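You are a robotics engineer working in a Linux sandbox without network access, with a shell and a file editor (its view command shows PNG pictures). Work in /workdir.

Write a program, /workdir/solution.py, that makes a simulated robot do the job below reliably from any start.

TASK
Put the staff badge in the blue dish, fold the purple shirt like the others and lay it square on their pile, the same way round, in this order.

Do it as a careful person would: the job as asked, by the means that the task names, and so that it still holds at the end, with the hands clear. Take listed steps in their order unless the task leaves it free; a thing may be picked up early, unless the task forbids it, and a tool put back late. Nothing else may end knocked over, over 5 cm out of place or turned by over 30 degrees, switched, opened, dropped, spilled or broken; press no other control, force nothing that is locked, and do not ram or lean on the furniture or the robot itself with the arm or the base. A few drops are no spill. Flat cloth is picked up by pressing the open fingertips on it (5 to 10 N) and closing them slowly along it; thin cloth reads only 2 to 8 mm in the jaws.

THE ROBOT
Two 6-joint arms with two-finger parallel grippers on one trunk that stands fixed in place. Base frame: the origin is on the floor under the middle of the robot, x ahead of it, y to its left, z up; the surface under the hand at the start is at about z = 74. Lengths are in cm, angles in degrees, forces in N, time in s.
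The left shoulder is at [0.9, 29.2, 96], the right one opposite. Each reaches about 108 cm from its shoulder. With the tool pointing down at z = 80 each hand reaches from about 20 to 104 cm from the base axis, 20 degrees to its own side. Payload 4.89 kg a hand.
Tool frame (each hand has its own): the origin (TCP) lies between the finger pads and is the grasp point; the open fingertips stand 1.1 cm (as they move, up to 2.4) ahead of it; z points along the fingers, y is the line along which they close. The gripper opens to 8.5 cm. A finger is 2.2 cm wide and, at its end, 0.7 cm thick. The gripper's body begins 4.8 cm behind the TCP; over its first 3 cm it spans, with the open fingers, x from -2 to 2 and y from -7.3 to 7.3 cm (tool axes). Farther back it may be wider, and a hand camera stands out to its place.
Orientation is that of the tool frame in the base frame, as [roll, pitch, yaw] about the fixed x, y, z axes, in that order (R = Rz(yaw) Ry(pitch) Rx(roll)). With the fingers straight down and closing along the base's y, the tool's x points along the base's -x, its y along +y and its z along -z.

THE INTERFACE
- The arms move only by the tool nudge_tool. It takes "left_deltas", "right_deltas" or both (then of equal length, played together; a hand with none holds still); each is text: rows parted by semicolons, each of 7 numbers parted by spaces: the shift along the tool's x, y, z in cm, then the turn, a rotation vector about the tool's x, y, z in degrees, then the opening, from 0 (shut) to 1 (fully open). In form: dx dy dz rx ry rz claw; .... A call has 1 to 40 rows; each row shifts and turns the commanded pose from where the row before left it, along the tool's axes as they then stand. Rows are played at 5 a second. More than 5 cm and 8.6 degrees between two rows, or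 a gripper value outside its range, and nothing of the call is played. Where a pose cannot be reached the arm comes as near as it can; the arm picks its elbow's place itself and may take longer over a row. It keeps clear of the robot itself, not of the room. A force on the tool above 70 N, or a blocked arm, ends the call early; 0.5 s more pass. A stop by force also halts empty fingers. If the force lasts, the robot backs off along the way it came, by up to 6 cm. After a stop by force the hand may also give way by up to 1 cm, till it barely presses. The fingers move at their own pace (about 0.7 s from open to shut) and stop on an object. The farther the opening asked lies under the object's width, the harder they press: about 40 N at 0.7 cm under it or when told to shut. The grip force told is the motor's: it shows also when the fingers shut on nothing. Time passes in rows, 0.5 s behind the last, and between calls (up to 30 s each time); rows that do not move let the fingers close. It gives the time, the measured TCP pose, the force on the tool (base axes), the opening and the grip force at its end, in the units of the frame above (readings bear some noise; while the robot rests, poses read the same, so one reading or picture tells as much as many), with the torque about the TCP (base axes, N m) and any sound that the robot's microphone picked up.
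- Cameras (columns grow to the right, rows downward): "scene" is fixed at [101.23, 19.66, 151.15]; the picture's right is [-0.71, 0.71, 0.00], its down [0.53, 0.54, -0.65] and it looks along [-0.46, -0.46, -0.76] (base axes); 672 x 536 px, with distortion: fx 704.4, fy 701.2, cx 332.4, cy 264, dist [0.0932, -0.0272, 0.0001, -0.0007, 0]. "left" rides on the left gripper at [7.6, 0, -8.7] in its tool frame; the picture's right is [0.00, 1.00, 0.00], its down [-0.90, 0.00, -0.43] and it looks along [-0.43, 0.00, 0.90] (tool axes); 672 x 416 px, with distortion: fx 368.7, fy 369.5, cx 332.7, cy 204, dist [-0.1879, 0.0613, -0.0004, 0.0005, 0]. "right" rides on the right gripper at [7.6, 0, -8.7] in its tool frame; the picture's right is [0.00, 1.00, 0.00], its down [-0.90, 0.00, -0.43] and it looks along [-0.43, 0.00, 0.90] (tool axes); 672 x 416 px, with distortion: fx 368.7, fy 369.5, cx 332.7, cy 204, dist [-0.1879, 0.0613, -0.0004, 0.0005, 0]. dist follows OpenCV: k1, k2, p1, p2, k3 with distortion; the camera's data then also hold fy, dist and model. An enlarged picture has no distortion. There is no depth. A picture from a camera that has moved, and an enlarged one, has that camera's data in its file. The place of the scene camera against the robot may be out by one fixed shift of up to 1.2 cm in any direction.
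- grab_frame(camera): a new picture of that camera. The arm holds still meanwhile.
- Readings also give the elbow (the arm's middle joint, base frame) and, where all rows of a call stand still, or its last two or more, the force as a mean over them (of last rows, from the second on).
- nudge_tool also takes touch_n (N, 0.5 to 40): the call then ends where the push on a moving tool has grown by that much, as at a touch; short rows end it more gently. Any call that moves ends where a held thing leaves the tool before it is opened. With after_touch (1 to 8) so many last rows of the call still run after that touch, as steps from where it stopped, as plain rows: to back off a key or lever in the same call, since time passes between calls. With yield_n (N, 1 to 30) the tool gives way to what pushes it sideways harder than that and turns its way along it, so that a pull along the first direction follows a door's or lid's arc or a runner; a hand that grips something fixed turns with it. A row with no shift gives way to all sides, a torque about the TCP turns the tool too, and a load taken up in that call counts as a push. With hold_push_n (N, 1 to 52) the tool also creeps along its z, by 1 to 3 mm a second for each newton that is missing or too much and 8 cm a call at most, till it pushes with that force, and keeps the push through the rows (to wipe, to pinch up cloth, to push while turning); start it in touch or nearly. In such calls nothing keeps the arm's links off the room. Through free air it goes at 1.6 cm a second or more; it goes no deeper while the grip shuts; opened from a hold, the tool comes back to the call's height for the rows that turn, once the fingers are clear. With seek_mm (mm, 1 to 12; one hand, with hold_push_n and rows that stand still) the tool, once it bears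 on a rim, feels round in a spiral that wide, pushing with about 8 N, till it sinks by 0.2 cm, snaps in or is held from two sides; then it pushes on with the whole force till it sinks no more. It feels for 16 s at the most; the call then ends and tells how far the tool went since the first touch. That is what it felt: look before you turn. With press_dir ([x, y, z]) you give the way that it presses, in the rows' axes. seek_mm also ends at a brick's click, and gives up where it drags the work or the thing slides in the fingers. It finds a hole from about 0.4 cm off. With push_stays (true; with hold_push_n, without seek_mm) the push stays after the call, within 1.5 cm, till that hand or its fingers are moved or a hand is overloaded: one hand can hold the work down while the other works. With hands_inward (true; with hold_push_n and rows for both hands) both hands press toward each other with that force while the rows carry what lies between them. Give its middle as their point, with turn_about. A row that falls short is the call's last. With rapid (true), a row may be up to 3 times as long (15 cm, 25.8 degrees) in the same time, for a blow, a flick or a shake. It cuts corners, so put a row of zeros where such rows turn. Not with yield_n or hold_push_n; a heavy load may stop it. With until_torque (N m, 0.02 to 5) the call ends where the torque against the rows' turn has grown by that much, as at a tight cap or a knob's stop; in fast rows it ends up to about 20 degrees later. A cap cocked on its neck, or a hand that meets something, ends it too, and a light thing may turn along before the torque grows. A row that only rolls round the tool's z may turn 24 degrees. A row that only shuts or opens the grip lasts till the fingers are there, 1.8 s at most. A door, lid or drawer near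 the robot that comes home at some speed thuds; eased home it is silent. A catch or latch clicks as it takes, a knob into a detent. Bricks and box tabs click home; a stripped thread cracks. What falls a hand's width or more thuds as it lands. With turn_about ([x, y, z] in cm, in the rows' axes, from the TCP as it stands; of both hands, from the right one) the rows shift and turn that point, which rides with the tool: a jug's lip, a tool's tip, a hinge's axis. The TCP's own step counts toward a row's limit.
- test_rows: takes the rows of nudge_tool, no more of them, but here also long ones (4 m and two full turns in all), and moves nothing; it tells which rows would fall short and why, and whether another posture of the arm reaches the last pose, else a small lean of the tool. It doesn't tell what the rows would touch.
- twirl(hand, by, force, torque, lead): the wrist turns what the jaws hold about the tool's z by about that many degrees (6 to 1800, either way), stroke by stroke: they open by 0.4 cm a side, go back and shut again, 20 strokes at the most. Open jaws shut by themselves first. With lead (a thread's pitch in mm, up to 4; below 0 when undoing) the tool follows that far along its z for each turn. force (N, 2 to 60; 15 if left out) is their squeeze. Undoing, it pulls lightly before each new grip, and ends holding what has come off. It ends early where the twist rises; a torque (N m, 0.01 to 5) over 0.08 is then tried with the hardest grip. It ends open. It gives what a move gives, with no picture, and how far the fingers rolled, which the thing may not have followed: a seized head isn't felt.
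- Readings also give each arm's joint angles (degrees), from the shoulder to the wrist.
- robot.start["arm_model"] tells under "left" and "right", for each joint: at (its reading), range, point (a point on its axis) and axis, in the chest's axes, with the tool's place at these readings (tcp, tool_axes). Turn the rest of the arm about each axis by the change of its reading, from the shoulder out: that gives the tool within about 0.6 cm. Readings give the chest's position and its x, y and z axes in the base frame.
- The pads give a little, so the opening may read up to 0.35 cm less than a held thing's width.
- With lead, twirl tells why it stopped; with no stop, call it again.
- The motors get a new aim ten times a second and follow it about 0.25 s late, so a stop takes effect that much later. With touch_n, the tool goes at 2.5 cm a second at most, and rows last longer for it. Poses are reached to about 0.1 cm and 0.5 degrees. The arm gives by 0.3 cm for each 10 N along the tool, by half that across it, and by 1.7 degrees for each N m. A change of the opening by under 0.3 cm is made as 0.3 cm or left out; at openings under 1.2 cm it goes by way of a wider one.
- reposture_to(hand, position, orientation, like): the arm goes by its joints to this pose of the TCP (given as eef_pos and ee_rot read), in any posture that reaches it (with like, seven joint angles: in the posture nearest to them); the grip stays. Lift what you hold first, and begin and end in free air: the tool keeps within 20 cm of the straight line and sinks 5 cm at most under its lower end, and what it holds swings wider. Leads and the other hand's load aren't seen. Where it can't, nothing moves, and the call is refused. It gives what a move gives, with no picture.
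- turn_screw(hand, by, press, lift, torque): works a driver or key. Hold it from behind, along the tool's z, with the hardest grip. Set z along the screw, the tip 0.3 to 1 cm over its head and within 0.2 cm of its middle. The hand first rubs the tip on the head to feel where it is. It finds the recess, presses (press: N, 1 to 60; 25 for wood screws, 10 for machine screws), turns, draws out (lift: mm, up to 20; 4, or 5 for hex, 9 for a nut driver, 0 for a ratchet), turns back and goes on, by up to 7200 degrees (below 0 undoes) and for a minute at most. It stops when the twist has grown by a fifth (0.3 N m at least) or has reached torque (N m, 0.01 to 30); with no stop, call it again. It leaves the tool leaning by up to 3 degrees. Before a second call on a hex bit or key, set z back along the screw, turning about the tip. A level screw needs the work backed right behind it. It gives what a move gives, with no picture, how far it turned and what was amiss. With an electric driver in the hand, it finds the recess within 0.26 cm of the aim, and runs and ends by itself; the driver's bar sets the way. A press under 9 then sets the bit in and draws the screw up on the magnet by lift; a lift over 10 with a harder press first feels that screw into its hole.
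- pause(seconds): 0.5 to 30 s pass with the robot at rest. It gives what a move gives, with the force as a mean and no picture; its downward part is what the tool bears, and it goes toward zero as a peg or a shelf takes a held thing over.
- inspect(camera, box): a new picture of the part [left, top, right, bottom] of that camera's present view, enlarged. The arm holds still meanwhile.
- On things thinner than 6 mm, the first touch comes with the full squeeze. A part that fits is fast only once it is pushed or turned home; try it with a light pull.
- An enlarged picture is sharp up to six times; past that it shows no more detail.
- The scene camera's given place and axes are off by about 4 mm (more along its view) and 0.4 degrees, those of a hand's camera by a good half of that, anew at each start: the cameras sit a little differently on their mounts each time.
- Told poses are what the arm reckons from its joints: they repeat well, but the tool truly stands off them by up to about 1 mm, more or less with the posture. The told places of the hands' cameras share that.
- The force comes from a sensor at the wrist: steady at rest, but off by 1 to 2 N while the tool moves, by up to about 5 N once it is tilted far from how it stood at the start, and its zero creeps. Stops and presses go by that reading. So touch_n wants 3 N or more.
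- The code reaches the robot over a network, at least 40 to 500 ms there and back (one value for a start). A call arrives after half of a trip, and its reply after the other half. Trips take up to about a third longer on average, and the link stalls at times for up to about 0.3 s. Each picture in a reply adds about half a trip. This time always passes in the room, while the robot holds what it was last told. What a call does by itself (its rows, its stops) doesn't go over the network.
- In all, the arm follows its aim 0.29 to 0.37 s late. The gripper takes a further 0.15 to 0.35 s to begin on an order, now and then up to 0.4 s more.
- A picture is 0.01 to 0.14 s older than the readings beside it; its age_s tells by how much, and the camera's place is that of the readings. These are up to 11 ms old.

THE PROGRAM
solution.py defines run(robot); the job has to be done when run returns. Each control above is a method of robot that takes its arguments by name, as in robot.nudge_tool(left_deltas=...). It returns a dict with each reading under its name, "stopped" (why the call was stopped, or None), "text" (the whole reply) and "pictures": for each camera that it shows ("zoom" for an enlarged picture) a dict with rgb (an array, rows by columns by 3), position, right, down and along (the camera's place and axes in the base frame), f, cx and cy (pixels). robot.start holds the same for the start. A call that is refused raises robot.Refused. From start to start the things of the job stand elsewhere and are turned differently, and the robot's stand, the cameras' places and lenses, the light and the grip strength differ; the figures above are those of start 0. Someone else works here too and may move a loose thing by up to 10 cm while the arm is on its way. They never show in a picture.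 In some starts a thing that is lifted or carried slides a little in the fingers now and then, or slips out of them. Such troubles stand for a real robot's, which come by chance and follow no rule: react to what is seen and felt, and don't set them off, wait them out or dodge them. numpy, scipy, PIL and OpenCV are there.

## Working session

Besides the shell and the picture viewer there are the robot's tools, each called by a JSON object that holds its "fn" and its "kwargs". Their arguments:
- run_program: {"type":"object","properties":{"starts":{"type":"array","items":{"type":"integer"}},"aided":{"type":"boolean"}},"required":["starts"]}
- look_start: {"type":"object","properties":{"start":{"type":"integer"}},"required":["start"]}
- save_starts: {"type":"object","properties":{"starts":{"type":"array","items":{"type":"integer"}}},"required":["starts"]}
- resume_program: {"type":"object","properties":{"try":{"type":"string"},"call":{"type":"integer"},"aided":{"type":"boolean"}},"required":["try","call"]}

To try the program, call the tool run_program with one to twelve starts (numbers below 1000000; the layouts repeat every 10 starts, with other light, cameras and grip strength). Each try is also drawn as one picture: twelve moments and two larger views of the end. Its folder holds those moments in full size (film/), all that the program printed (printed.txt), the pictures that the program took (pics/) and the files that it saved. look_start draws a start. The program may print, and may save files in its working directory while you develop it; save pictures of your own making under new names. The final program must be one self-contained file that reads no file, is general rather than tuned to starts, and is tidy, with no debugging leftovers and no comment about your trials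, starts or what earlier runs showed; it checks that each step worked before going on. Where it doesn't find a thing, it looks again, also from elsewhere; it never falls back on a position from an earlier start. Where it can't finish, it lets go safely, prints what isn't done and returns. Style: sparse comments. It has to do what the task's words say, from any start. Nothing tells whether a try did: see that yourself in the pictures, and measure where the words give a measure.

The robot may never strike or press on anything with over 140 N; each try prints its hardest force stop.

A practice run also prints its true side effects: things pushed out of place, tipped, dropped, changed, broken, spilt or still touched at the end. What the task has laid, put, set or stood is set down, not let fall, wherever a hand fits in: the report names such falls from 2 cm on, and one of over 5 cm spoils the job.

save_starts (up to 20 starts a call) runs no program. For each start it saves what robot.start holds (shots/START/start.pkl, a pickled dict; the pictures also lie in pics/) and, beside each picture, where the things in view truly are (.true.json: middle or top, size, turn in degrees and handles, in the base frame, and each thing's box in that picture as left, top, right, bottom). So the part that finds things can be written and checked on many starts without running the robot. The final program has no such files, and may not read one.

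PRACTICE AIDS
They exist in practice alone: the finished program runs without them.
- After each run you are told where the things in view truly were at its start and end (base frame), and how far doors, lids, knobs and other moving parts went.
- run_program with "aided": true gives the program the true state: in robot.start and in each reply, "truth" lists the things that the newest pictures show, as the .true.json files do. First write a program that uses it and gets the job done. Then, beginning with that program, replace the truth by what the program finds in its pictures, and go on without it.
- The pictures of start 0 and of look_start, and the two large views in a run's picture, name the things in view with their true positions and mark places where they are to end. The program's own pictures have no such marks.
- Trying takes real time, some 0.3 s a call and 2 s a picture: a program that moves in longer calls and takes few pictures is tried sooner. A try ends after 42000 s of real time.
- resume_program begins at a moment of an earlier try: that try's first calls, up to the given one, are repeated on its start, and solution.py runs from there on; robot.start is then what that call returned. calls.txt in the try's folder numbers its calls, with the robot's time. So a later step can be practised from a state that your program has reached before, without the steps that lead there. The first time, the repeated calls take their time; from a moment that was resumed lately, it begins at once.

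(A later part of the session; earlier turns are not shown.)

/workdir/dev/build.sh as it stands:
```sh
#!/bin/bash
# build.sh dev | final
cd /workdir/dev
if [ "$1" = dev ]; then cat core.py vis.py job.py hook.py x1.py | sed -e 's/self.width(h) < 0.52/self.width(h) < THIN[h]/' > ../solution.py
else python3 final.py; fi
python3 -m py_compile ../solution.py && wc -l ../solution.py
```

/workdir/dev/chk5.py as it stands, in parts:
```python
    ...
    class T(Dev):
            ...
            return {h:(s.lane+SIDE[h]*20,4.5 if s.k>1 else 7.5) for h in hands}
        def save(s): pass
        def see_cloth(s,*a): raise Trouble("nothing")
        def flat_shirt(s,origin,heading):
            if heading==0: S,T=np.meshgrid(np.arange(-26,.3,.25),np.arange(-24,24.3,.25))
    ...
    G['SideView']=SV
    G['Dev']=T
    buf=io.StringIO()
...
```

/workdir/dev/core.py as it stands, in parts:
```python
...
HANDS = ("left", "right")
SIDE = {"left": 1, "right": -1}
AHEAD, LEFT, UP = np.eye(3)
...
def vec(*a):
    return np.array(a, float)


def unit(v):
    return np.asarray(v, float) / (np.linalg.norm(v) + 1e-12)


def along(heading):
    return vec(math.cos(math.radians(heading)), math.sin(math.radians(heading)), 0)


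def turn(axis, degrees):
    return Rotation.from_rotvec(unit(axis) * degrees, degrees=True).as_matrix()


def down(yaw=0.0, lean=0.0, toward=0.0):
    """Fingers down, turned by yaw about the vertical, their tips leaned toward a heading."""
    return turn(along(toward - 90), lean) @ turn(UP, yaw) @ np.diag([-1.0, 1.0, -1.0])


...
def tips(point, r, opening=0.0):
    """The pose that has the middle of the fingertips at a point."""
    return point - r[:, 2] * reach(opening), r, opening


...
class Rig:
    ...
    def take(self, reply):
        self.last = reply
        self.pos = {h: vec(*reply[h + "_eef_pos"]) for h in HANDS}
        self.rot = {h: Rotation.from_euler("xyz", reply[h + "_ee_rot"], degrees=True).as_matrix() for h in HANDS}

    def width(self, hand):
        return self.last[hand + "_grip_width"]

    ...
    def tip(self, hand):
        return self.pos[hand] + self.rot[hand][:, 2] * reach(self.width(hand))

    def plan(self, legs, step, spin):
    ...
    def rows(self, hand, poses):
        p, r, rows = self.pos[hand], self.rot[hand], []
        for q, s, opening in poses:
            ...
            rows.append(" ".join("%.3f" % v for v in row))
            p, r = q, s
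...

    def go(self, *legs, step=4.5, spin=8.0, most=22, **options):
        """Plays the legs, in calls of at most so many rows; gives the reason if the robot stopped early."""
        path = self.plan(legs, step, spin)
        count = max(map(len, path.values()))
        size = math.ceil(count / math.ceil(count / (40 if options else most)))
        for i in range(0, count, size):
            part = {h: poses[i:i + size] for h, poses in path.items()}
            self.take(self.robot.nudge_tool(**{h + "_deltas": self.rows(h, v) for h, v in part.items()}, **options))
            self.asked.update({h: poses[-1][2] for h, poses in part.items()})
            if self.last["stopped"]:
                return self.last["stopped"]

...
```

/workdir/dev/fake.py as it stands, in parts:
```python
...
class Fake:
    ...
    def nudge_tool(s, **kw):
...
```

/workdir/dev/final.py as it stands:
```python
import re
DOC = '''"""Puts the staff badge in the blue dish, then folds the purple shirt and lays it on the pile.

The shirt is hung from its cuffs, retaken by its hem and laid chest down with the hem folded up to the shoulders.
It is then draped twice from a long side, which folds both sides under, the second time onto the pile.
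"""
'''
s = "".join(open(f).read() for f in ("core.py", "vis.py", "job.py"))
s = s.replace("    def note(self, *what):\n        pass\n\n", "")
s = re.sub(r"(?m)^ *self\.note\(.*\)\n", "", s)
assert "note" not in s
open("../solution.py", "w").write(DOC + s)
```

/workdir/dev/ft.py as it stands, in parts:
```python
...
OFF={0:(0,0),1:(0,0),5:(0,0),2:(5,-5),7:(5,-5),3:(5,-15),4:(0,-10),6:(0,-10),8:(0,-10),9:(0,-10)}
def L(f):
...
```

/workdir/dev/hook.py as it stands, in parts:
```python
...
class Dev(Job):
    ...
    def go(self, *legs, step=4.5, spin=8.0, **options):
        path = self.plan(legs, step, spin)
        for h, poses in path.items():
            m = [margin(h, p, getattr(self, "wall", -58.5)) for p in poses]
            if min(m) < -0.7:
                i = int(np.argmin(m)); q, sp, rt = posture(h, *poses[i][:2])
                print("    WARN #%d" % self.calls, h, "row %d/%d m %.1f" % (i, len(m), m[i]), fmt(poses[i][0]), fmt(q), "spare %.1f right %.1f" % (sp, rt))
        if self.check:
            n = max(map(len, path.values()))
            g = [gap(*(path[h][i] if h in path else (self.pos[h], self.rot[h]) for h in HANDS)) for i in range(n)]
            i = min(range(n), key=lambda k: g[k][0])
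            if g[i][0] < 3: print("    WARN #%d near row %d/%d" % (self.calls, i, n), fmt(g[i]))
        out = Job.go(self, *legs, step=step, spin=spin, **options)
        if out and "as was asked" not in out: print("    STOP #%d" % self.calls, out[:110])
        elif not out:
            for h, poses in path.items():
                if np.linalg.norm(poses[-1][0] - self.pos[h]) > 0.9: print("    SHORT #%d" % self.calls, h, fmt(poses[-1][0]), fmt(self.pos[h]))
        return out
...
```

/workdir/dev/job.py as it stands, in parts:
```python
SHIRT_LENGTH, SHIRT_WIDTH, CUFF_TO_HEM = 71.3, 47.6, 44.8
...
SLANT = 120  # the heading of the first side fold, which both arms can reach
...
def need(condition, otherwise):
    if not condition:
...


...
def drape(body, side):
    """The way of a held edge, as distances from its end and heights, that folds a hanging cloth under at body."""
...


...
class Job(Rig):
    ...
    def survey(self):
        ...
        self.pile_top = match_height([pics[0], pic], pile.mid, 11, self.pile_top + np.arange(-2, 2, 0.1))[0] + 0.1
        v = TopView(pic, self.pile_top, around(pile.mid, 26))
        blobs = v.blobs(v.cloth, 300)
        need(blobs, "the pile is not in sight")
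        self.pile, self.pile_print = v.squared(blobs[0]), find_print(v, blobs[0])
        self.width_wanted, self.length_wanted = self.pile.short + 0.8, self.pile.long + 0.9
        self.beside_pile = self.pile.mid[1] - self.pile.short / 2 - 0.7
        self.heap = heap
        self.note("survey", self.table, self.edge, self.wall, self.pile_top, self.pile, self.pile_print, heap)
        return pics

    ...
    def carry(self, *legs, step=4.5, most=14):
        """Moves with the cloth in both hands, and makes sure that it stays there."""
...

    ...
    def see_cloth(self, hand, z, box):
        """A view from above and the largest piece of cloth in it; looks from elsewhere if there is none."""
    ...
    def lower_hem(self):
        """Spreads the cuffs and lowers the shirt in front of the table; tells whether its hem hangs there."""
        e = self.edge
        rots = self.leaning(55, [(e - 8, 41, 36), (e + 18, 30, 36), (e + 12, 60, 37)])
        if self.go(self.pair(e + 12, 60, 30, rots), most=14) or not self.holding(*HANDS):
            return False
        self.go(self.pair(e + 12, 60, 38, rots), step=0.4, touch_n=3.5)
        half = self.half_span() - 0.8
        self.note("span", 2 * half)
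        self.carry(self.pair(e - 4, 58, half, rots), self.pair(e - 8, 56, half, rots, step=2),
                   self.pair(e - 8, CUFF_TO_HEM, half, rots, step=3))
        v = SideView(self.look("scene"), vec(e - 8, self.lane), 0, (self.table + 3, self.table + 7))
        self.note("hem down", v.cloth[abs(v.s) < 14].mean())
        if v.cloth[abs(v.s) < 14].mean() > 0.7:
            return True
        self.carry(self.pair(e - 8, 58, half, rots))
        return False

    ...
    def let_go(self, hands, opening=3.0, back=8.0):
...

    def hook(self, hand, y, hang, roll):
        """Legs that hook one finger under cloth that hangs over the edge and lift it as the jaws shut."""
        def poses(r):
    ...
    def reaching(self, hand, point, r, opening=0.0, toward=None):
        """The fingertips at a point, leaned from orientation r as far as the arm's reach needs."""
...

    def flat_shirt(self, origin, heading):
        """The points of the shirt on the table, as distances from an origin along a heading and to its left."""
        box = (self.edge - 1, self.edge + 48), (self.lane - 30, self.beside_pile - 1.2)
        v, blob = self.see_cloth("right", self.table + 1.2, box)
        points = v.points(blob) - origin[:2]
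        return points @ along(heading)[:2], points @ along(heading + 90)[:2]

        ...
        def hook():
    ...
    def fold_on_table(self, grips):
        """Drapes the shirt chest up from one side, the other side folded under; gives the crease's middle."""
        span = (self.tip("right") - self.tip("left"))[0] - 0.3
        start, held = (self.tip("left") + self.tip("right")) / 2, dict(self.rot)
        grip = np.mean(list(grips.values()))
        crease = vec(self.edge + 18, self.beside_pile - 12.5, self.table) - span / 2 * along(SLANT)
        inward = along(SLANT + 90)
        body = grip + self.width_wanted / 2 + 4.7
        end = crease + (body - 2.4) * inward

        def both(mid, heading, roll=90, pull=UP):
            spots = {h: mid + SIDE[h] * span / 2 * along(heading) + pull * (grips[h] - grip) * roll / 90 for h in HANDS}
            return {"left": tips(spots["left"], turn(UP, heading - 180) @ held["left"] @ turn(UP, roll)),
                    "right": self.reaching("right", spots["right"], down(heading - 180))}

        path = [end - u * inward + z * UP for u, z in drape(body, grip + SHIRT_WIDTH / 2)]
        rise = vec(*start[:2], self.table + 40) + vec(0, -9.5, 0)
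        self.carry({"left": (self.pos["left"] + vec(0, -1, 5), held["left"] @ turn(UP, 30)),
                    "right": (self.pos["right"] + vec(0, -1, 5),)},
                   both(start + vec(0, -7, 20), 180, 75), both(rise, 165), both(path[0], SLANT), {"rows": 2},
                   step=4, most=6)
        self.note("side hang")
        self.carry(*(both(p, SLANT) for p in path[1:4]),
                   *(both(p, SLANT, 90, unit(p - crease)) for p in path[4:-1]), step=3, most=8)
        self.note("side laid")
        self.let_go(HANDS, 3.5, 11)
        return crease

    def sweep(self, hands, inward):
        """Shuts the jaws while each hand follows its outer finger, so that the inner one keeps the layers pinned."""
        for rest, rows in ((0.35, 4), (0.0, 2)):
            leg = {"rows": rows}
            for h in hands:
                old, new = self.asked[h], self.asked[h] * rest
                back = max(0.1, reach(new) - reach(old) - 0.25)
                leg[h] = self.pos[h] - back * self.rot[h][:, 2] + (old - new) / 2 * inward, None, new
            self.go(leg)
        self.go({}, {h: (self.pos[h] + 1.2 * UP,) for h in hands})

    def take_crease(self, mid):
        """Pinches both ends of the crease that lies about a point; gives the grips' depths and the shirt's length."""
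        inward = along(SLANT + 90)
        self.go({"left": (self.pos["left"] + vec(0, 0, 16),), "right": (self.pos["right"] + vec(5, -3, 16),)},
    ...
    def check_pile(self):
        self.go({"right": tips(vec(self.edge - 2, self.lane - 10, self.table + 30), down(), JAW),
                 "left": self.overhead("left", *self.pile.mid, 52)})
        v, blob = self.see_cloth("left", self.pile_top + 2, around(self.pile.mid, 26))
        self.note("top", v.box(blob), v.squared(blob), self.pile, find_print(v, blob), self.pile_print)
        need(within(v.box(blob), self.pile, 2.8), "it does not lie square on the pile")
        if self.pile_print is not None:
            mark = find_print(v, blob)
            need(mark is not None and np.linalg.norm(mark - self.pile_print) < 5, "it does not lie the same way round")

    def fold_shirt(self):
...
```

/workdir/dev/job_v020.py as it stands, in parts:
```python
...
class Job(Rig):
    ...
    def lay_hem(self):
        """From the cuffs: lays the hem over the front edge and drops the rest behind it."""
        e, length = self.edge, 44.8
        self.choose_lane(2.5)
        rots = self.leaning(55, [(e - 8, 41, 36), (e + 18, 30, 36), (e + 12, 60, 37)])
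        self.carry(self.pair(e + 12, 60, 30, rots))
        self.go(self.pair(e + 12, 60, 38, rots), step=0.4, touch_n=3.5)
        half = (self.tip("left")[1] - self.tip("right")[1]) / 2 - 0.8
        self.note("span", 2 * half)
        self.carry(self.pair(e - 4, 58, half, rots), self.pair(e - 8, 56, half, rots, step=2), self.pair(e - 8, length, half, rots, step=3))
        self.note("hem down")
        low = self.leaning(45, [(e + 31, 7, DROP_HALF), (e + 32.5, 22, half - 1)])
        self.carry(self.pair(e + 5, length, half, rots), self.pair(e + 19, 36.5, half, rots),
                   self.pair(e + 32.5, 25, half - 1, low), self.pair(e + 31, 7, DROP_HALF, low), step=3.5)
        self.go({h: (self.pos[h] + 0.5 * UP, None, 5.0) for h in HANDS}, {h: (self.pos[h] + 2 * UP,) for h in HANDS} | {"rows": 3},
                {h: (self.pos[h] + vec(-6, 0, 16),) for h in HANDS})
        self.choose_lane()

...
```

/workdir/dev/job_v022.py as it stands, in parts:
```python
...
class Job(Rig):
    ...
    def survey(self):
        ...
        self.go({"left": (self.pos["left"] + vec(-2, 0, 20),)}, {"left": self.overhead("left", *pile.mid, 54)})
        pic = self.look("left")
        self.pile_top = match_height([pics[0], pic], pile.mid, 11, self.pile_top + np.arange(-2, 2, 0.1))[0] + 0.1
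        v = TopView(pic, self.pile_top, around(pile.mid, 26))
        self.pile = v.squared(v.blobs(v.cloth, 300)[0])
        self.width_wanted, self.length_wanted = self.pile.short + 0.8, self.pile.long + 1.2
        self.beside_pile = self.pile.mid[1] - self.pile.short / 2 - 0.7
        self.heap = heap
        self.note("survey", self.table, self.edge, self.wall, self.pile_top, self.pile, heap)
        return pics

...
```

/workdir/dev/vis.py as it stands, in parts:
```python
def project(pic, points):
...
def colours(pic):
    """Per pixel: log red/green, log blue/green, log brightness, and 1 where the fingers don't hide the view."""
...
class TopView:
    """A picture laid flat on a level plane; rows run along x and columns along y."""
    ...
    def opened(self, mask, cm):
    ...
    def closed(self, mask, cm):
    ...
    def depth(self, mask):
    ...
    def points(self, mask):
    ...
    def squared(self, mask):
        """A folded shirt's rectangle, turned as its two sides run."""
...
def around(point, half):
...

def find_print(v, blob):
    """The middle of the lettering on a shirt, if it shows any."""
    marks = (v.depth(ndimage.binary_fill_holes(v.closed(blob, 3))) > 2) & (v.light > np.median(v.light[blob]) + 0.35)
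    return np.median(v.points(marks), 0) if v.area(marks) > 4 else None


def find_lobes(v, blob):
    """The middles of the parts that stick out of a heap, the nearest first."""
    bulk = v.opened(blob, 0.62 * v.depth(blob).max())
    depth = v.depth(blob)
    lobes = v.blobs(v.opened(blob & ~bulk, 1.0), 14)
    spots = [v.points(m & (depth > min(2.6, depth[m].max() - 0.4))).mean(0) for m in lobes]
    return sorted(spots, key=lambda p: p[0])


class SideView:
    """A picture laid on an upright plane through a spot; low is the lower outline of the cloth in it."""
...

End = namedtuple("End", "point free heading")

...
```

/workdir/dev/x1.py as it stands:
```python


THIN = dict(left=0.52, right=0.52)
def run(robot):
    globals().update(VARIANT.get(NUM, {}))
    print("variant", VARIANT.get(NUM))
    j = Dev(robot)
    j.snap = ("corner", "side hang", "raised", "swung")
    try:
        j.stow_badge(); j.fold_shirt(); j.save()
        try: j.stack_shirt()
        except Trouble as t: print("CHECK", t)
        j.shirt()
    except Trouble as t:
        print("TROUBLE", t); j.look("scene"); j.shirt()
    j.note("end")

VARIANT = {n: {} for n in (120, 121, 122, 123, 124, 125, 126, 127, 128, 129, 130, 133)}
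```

View /workdir/tmp/m.png

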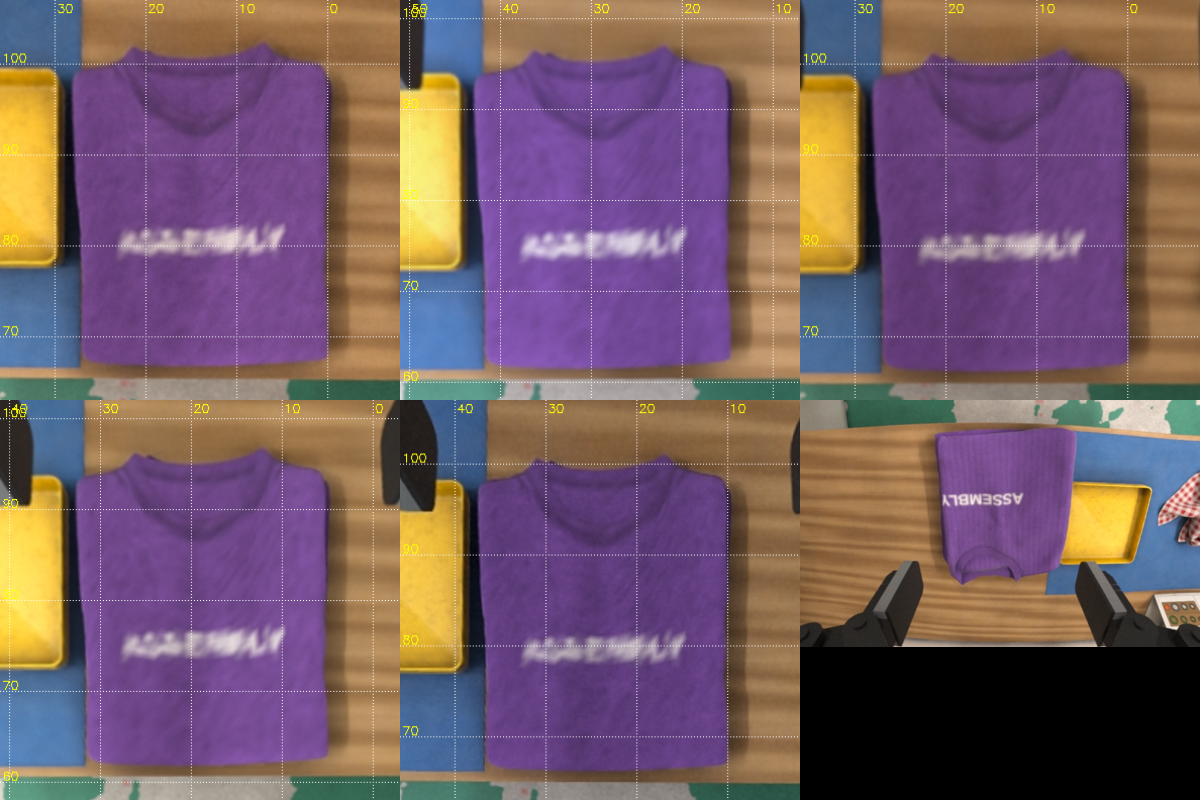

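```bash
cd /workdir/dev; python3 - <<'E'
s=open('vis.py').read()
old=s[s.index('def find_print'):s.index('def find_lobes')]
new='''def find_print(v, blob):
    """The points of the lettering on a shirt, if it shows any."""
    inside = v.depth(ndimage.binary_fill_holes(v.closed(blob, 3))) > 1.2
    marks = inside & (v.light > np.median(v.light[blob]) + 0.3) & (v.b < np.median(v.b[blob]) - 0.12)
    words = v.blobs(v.closed(marks, 1.5), 6)
    return v.points(words[0] & marks) if words else None


'''
open('vis.py','w').write(s.replace(old,new))

s=open('core.py').read()
old=s[s.index('        size = math.ceil(count / math.ceil'):s.index('            if self.last["stopped"]')]
new='''        size = math.ceil(count / math.ceil(count / (36 if options else most)))
        for i in range(0, count, size):
            # The arm may have fallen short in the call before.
            lead = self.plan([{h: poses[i] for h, poses in path.items()}], 4.9, 8.4)
            part = {h: lead[h] + poses[i + 1:i + size] for h, poses in path.items()}
            self.take(self.robot.nudge_tool(**{h + "_deltas": self.rows(h, v) for h, v in part.items()}, **options))
            self.asked.update({h: poses[-1][2] for h, poses in part.items()})
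'''
open('core.py','w').write(s.replace(old,new))

s=open('job.py').read()
def rep(a,b):
    global s
    assert s.count(a)==1,a
    s=s.replace(a,b)
rep('''        v = SideView(self.look("scene"), vec(e - 8, self.lane), 0, (self.table + 3, self.table + 7))
        self.note("hem down", v.cloth[abs(v.s) < 14].mean())
        if v.cloth[abs(v.s) < 14].mean() > 0.7:
            return True
''','''        self.note("hem down")
        if may_hang(self.look("scene"), vec(e - 8, self.lane, self.table + 5)):
            return True
''')
old=s[s.index('        span = (self.tip("right") - self.tip("left"))[0] - 0.3'):s.index('    def sweep')]
new='''        span = (self.tip("right") - self.tip("left"))[0] - 0.3
        start, held = (self.tip("left") + self.tip("right")) / 2, dict(self.rot)
        mean = grip = np.mean(list(grips.values()))
        crease = vec(self.edge + 18, self.beside_pile - 12.5, self.table) - span / 2 * along(SLANT)

        def both(mid, heading=SLANT, roll=90, pull=UP):
            spots = {h: mid + SIDE[h] * span / 2 * along(heading) + pull * (grips[h] - mean) * roll / 90 for h in HANDS}
            return {"left": tips(spots["left"], turn(UP, heading - 180) @ held["left"] @ turn(UP, roll)),
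                    "right": self.reaching("right", spots["right"], down(heading - 180))}

        lift = [{"left": (self.pos["left"] + vec(0, -1, 5), held["left"] @ turn(UP, 30)),
                 "right": (self.pos["right"] + vec(0, -1, 5),)},
                both(start + vec(0, -7, 20), 170, 75), both(vec(*start[:2], self.table) + vec(0, -12, 40), 150)]
        for _ in range(3):
            body = grip + self.width_wanted / 2 + 4.7
            path = [crease + (body - 2.4 - u) * along(SLANT + 90) + z * UP
                    for u, z in drape(body, grip + SHIRT_WIDTH / 2)]
            legs = [both(p) for p in path[:4]] + [both(p, pull=unit(p - crease)) for p in path[4:-1]]
            self.carry(*lift, legs[0], {"rows": 2}, step=4, most=6)
            self.note("side hang")
            self.carry(*legs[1:], step=3, most=8)
            error = self.fold_error(crease)
            self.note("side laid", grip, error)
            if abs(error) < 1.3:
                break
            grip, lift = np.clip(grip - 0.8 * error, mean - 4, mean + 4), legs[4:2:-1]
        self.let_go(HANDS, 3.5, 11)
        return crease

    def fold_error(self, crease):
        """How much farther the lettering ends from the crease than it does on the pile; zero where that can't be seen."""
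        v = TopView(self.look("scene"), self.table + 0.8, self.spread())
        blobs = v.blobs(v.opened(v.cloth, 0.5), 150)
        letters = find_print(v, blobs[0]) if blobs else None
        if letters is None or self.pile_print is None:
            return 0.0
        axes = np.array([along(SLANT)[:2], along(SLANT + 90)[:2]])
        at, ends = axes @ (letters - crease[:2]).T
        rim, limit = (t[abs(s - np.median(at)) < 2].min(initial=99)
                      for s, t in (axes @ (v.points(mask) - crease[:2]).T for mask in (blobs[0], v.seen)))
        if rim < limit + 0.6 or abs(np.median(at)) > 9:
            return 0.0
        wanted = (self.width_wanted - np.ptp(self.pile_print @ along(self.pile.yaw + 90)[:2])) / 2 + 0.6
        self.note("gap", ends.min() - rim, wanted, rim)
        return ends.min() - rim - wanted

'''
s=s.replace(old,new)
rep('''    def flat_shirt(self, origin, heading):
        """The points of the shirt on the table, as distances from an origin along a heading and to its left."""
        box = (self.edge - 1, self.edge + 48), (self.lane - 30, self.beside_pile - 1.2)
        v, blob = self.see_cloth("right", self.table + 1.2, box)
''','''    def spread(self):
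        return (self.edge - 1, self.edge + 48), (self.lane - 30, self.beside_pile - 1.2)

    def flat_shirt(self, origin, heading):
        """The points of the shirt on the table, as distances from an origin along a heading and to its left."""
        v, blob = self.see_cloth("right", self.table + 1.2, self.spread())
''')
rep('self.pile, self.pile_print, heap)','self.pile, heap)')
rep('''        self.note("top", v.box(blob), v.squared(blob), self.pile, find_print(v, blob), self.pile_print)
''','''        self.note("top", v.box(blob), v.squared(blob), self.pile)
''')
rep('''            mark = find_print(v, blob)
            need(mark is not None and np.linalg.norm(mark - self.pile_print) < 5, "it does not lie the same way round")
''','''            letters = find_print(v, blob)
            need(letters is not None and np.linalg.norm(letters.mean(0) - self.pile_print.mean(0)) < 4.5,
                 "it does not lie the same way round")
''')
open('job.py','w').write(s)

s=open('vis.py').read()
rep('''End = namedtuple("End"''','''def may_hang(pic, spot):
    """False where a picture clearly shows no cloth hanging across a spot; seen at a slant, cloth looks pale."""
    y, z = np.meshgrid(np.arange(-14, 14, 0.5), np.arange(-2, 2, 0.5))
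    uv = project(pic, spot + y[..., None] * LEFT + z[..., None] * UP).astype(np.float32)
    c = cv2.remap(colours(pic), uv[..., 0], uv[..., 1], cv2.INTER_LINEAR)
    bare = (c[..., :2].min(-1) < 0.1) & (c[..., 3] > 0.9)
    return bare.mean() < 0.5 or abs(unit(pic["position"] - spot)[0]) < 0.3


End = namedtuple("End"''')
open('vis.py','w').write(s)
E
sed -n '/def blobs/,/def box/p' vis.py; ./build.sh dev
cat > g8.py <<'E'
from ft import *
import re,os,cv2
G={}; exec(open('/workdir/solution.py').read(),G); globals().update({k:v for k,v in G.items() if k!='load'})
class J(Job):
    def __init__(s): pass
    def look(s,c): return s.p
    def note(s,*a): print(*[x if isinstance(x,str) else '%.1f'%x for x in a],end=' ')
for d in sorted(glob.glob('../runs/02[2-6]_start*')):
    if '025' in d: continue
    t=open(d+'/printed.txt').read(); n=int(d.split('start')[-1]); o=OFF[n%10]
    j=J(); j.table=74; j.beside_pile=14.6+o[1]; j.edge=59.9+o[0]; j.lane=j.beside_pile-28
    p=L(sorted(glob.glob(d+'/pics/*_left.png'))[2]); v=TopView(p,77.8,around(vec(79,28.9)+o,26)); b=v.blobs(v.cloth,300)[0]
    j.pile=v.squared(b); j.pile_print=find_print(v,b); j.width_wanted=j.pile.short+.8
    S=[f for f in sorted(glob.glob(d+'/pics/*_scene.png')) if int(f.split('/')[-1][:3])>45]
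    if S and not may_hang(L(S[0]),vec(j.edge-8,j.lane+2.5,79)): print(n,'NO HANG')
    if may_hang(L(d+'/pics/000_scene.png'),vec(j.edge-8,j.lane+2.5,79)): print('(%d)'%n,end='')
    if d[8:11] in ('024','026','023'):
        p=L(sorted(glob.glob(d+'/pics/*_left.png'))[-2 if '023' in d else -1]); v=TopView(p,79.8,around(vec(79,28.9)+o,26)); b=v.blobs(v.opened(v.cloth,.5),150)
        q=find_print(v,b[0]) if b else None; print('[%d %s]'%(n,None if q is None else q.mean(0)-j.pile_print.mean(0)),end='')
    m=re.search(r't(\d+) r\d+ side laid',t); m2=re.search(r't(\d+) r\d+ laid',t)
    if not m or not m2: continue
    for f in glob.glob(d+'/film/*.png'):
        k=re.findall(r'(\d+\.?\d*)s',os.path.basename(f))
        if k and int(m[1])-1.5<=float(k[-1])<=int(m2[1])+4:
            p=L(d+'/pics/000_scene.png'); im=cv2.imread(f); c=np.flatnonzero(im.sum((0,2))>0)
            p['rgb']=cv2.resize(im[:,c[0]:c[-1]+1],(672,536),interpolation=cv2.INTER_CUBIC)[...,::-1]; j.p=p
            print('\n',n,end=' '); print('%.1f'%j.fold_error(vec(j.edge+18,j.beside_pile-(12.5 if '026' in d else 9.5),74)-11.5*along(120)))
E
python3 g8.py
```

```text
    def blobs(self, mask, least, most=1e9):
        """Filled regions within an area range, the largest first."""
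        parts, _ = ndimage.label(ndimage.binary_fill_holes(mask))
        sizes = np.bincount(parts.ravel())[1:] / self.scale ** 2
        return [parts == i + 1 for i in np.argsort(-sizes) if least <= sizes[i] <= most]

    def whole(self, mask):
        rim = ndimage.binary_dilation(mask, iterations=2)
        return self.seen[rim].mean() > 0.995 and not (rim[[0, -1]].any() or rim[:, [0, -1]].any())

    def box(self, mask):
1293 ../solution.py
(63)
 66 gap 8.7 5.5 -2.6 3.2

 67 gap 7.4 5.5 -3.7 1.8

 68 gap 7.4 5.6 -2.2 1.7

 69 gap 4.8 5.6 -0.2 -0.7

 70 gap 4.1 5.4 -0.6 -1.4

 74 gap 5.7 5.5 -0.1 0.2
[80 [ 0.3 -1.8]][81 None][82 [-0.6 -1.2]](83)[83 [ 1.  -3.1]][84 [ 0.2 -0.1]](85)[85 [0.4 0.7]][86 [1.1 0.6]][87 [-0.3 -0.1]][88 [-1.1 -2.4]][89 [ 0.2 -1.2]]
 89 gap 6.0 5.5 -1.1 0.5
[93 [2.  0.9]][96 [ 1.2 -0.7]]
 96 gap 5.0 5.5 0.5 -0.6
[100 [-0.2 -3.2]][101 [-0.1 -2.2]][102 [ 0.2 -2.9]][103 [ 1.2 -2.8]](104)[104 [0.5 1.1]][105 None][106 [ 1.  -1.4]](107)[107 [ 0.7 -0.8]][108 [ 1.3 -1.5]][109 [0.1 1.8]][110 [-0.1 -2.4]][113 [0.7 1.2]][120 [ 1.  -1.1]](121)[121 None][122 [-1.1  1.7]][123 [ 0.6 -0.3]](124)[124 [ 0.8 -0.5]][125 [ 1.  -0.3]][126 [1.3 0.2]](127)[127 [-0.3 -4. ]][128 [ 0.3 -1.9]][129 [ 0.3 -0. ]][130 [ 0.  -0.1]][133 None]
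```

```bash
cd /workdir/dev; cat > build.sh <<'E'
#!/bin/bash
# build.sh dev | final
cd /workdir/dev
if [ "$1" = dev ]; then cat core.py vis.py job.py hook.py x1.py | sed -e 's/self.width(h) < 0.52/self.width(h) < THIN[h]/' -e 's/mean = grip = np.mean(list(grips.values()))/mean = np.mean(list(grips.values())); grip = mean + BIAS/' > ../solution.py
else python3 final.py; fi
python3 -m py_compile ../solution.py && wc -l ../solution.py
E
python3 - <<'E'
s=open('x1.py').read()
s=s.replace('THIN = dict','BIAS = 0\nTHIN = dict').replace('("corner", "side hang", "raised", "swung")','("corner",)')
s=s[:s.index('VARIANT = {n')]+'VARIANT = {n: {} for n in (141, 145, 146, 147, 148, 149, 151, 153)} | {140: dict(BIAS=2.5), 143: dict(BIAS=2.5), 142: dict(BIAS=-2.5), 144: dict(BIAS=-2.5)}\n'
open('x1.py','w').write(s)
s=open('chk5.py').read()
s=s.replace("        def save(s): pass","        def save(s): pass\n        def fold_error(s,c):\n            s.fe=getattr(s,'fe',0)+1; return (-6,9,0)[s.fe-1]")
s=s.replace("G['Dev']=T","G['Dev']=T; G['may_hang']=lambda *a:True; G['BIAS']=0")
open('chk5.py','w').write(s)
E
./build.sh dev; sed -i 's/g\[i\]\[0\] < 3:/g[i][0] < 4.5:/' ../solution.py; python3 chk5.py 2>&1 | grep -v -E "#(33|36|39|48|58) right" | cut -c1-160 | grep -v '^$'; ./build.sh dev; awk 'length>120' core.py vis.py job.py | grep -v note
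```

```text
1294 ../solution.py
141 260
    WARN #67 near row 5/22 (4.5 elbow elbow)
145 258
    WARN #66 near row 5/22 (4.3 elbow elbow)
146 257
147 261
    WARN #109 near row 20/21 (4.3 w2 jaw)
    WARN #114 near row 0/33 (4.3 w2 jaw)
148 258
149 262
151 260
    WARN #67 near row 5/22 (4.5 elbow elbow)
153 260
    WARN #120 near row 7/9 (3.8 w2 jaw)
    WARN #122 near row 0/4 (4.3 w2 jaw)
140 258
    WARN #66 near row 5/22 (4.4 elbow elbow)
143 260
    WARN #120 near row 7/9 (3.8 w2 jaw)
    WARN #122 near row 0/4 (4.3 w2 jaw)
142 257
    WARN #108 near row 18/21 (4.3 w2 jaw)
    WARN #113 near row 0/33 (4.3 w2 jaw)
144 257
1294 ../solution.py
        """How much farther the lettering ends from the crease than it does on the pile; zero where that can't be seen."""
```

```bash
cd /workdir/dev; ls; wc -l core.py vis.py job.py hook.py x1.py; cat x1.py; cat build.sh
```

```text
an.py
base.py
build.sh
cam.py
chk.py
chk4.py
chk5.py
core.py
core_v019.py
core_v022.py
core_v024.py
dbg.py
e1.py
e2.py
e3.py
e4.py
f1.py
f2.py
f3.py
f4.py
f5.py
f6.py
fake.py
fin.py
final.py
ft.py
g1.py
g2.py
g3.py
g4.py
g5.py
g6.py
g7.py
g8.py
hook.py
hook_v022.py
job.py
job_v015.py
job_v017.py
job_v018.py
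job_v019.py
job_v020.py
job_v021.py
job_v022.py
job_v023.py
job_v024.py
job_v025pre.py
job_v026.py
kin.py
mk.py
mm.py
mont.py
ov.py
s1.py
solution_v024.py
solution_v026dev.py
st.py
st2.py
sv.py
t1.py
t2.py
t3.py
tb.py
th.py
tp.py
up.py
vis.py
vis_v018.py
vis_v022.py
vis_v024.py
x1.py
x1_v022.py
x2.py
  182 core.py
  279 vis.py
  717 job.py
   97 hook.py
   19 x1.py
 1294 total


BIAS = 0
THIN = dict(left=0.52, right=0.52)
def run(robot):
    globals().update(VARIANT.get(NUM, {}))
    print("variant", VARIANT.get(NUM))
    j = Dev(robot)
    j.snap = ("corner",)
    try:
        j.stow_badge(); j.fold_shirt(); j.save()
        try: j.stack_shirt()
        except Trouble as t: print("CHECK", t)
        j.shirt()
    except Trouble as t:
        print("TROUBLE", t); j.look("scene"); j.shirt()
    j.note("end")

VARIANT = {n: {} for n in (141, 145, 146, 147, 148, 149, 151, 153)} | {140: dict(BIAS=2.5), 143: dict(BIAS=2.5), 142: dict(BIAS=-2.5), 144: dict(BIAS=-2.5)}
#!/bin/bash
# build.sh dev | final
cd /workdir/dev
if [ "$1" = dev ]; then cat core.py vis.py job.py hook.py x1.py | sed -e 's/self.width(h) < 0.52/self.width(h) < THIN[h]/' -e 's/mean = grip = np.mean(list(grips.values()))/mean = np.mean(list(grips.values())); grip = mean + BIAS/' > ../solution.py
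else python3 final.py; fi
python3 -m py_compile ../solution.py && wc -l ../solution.py
```

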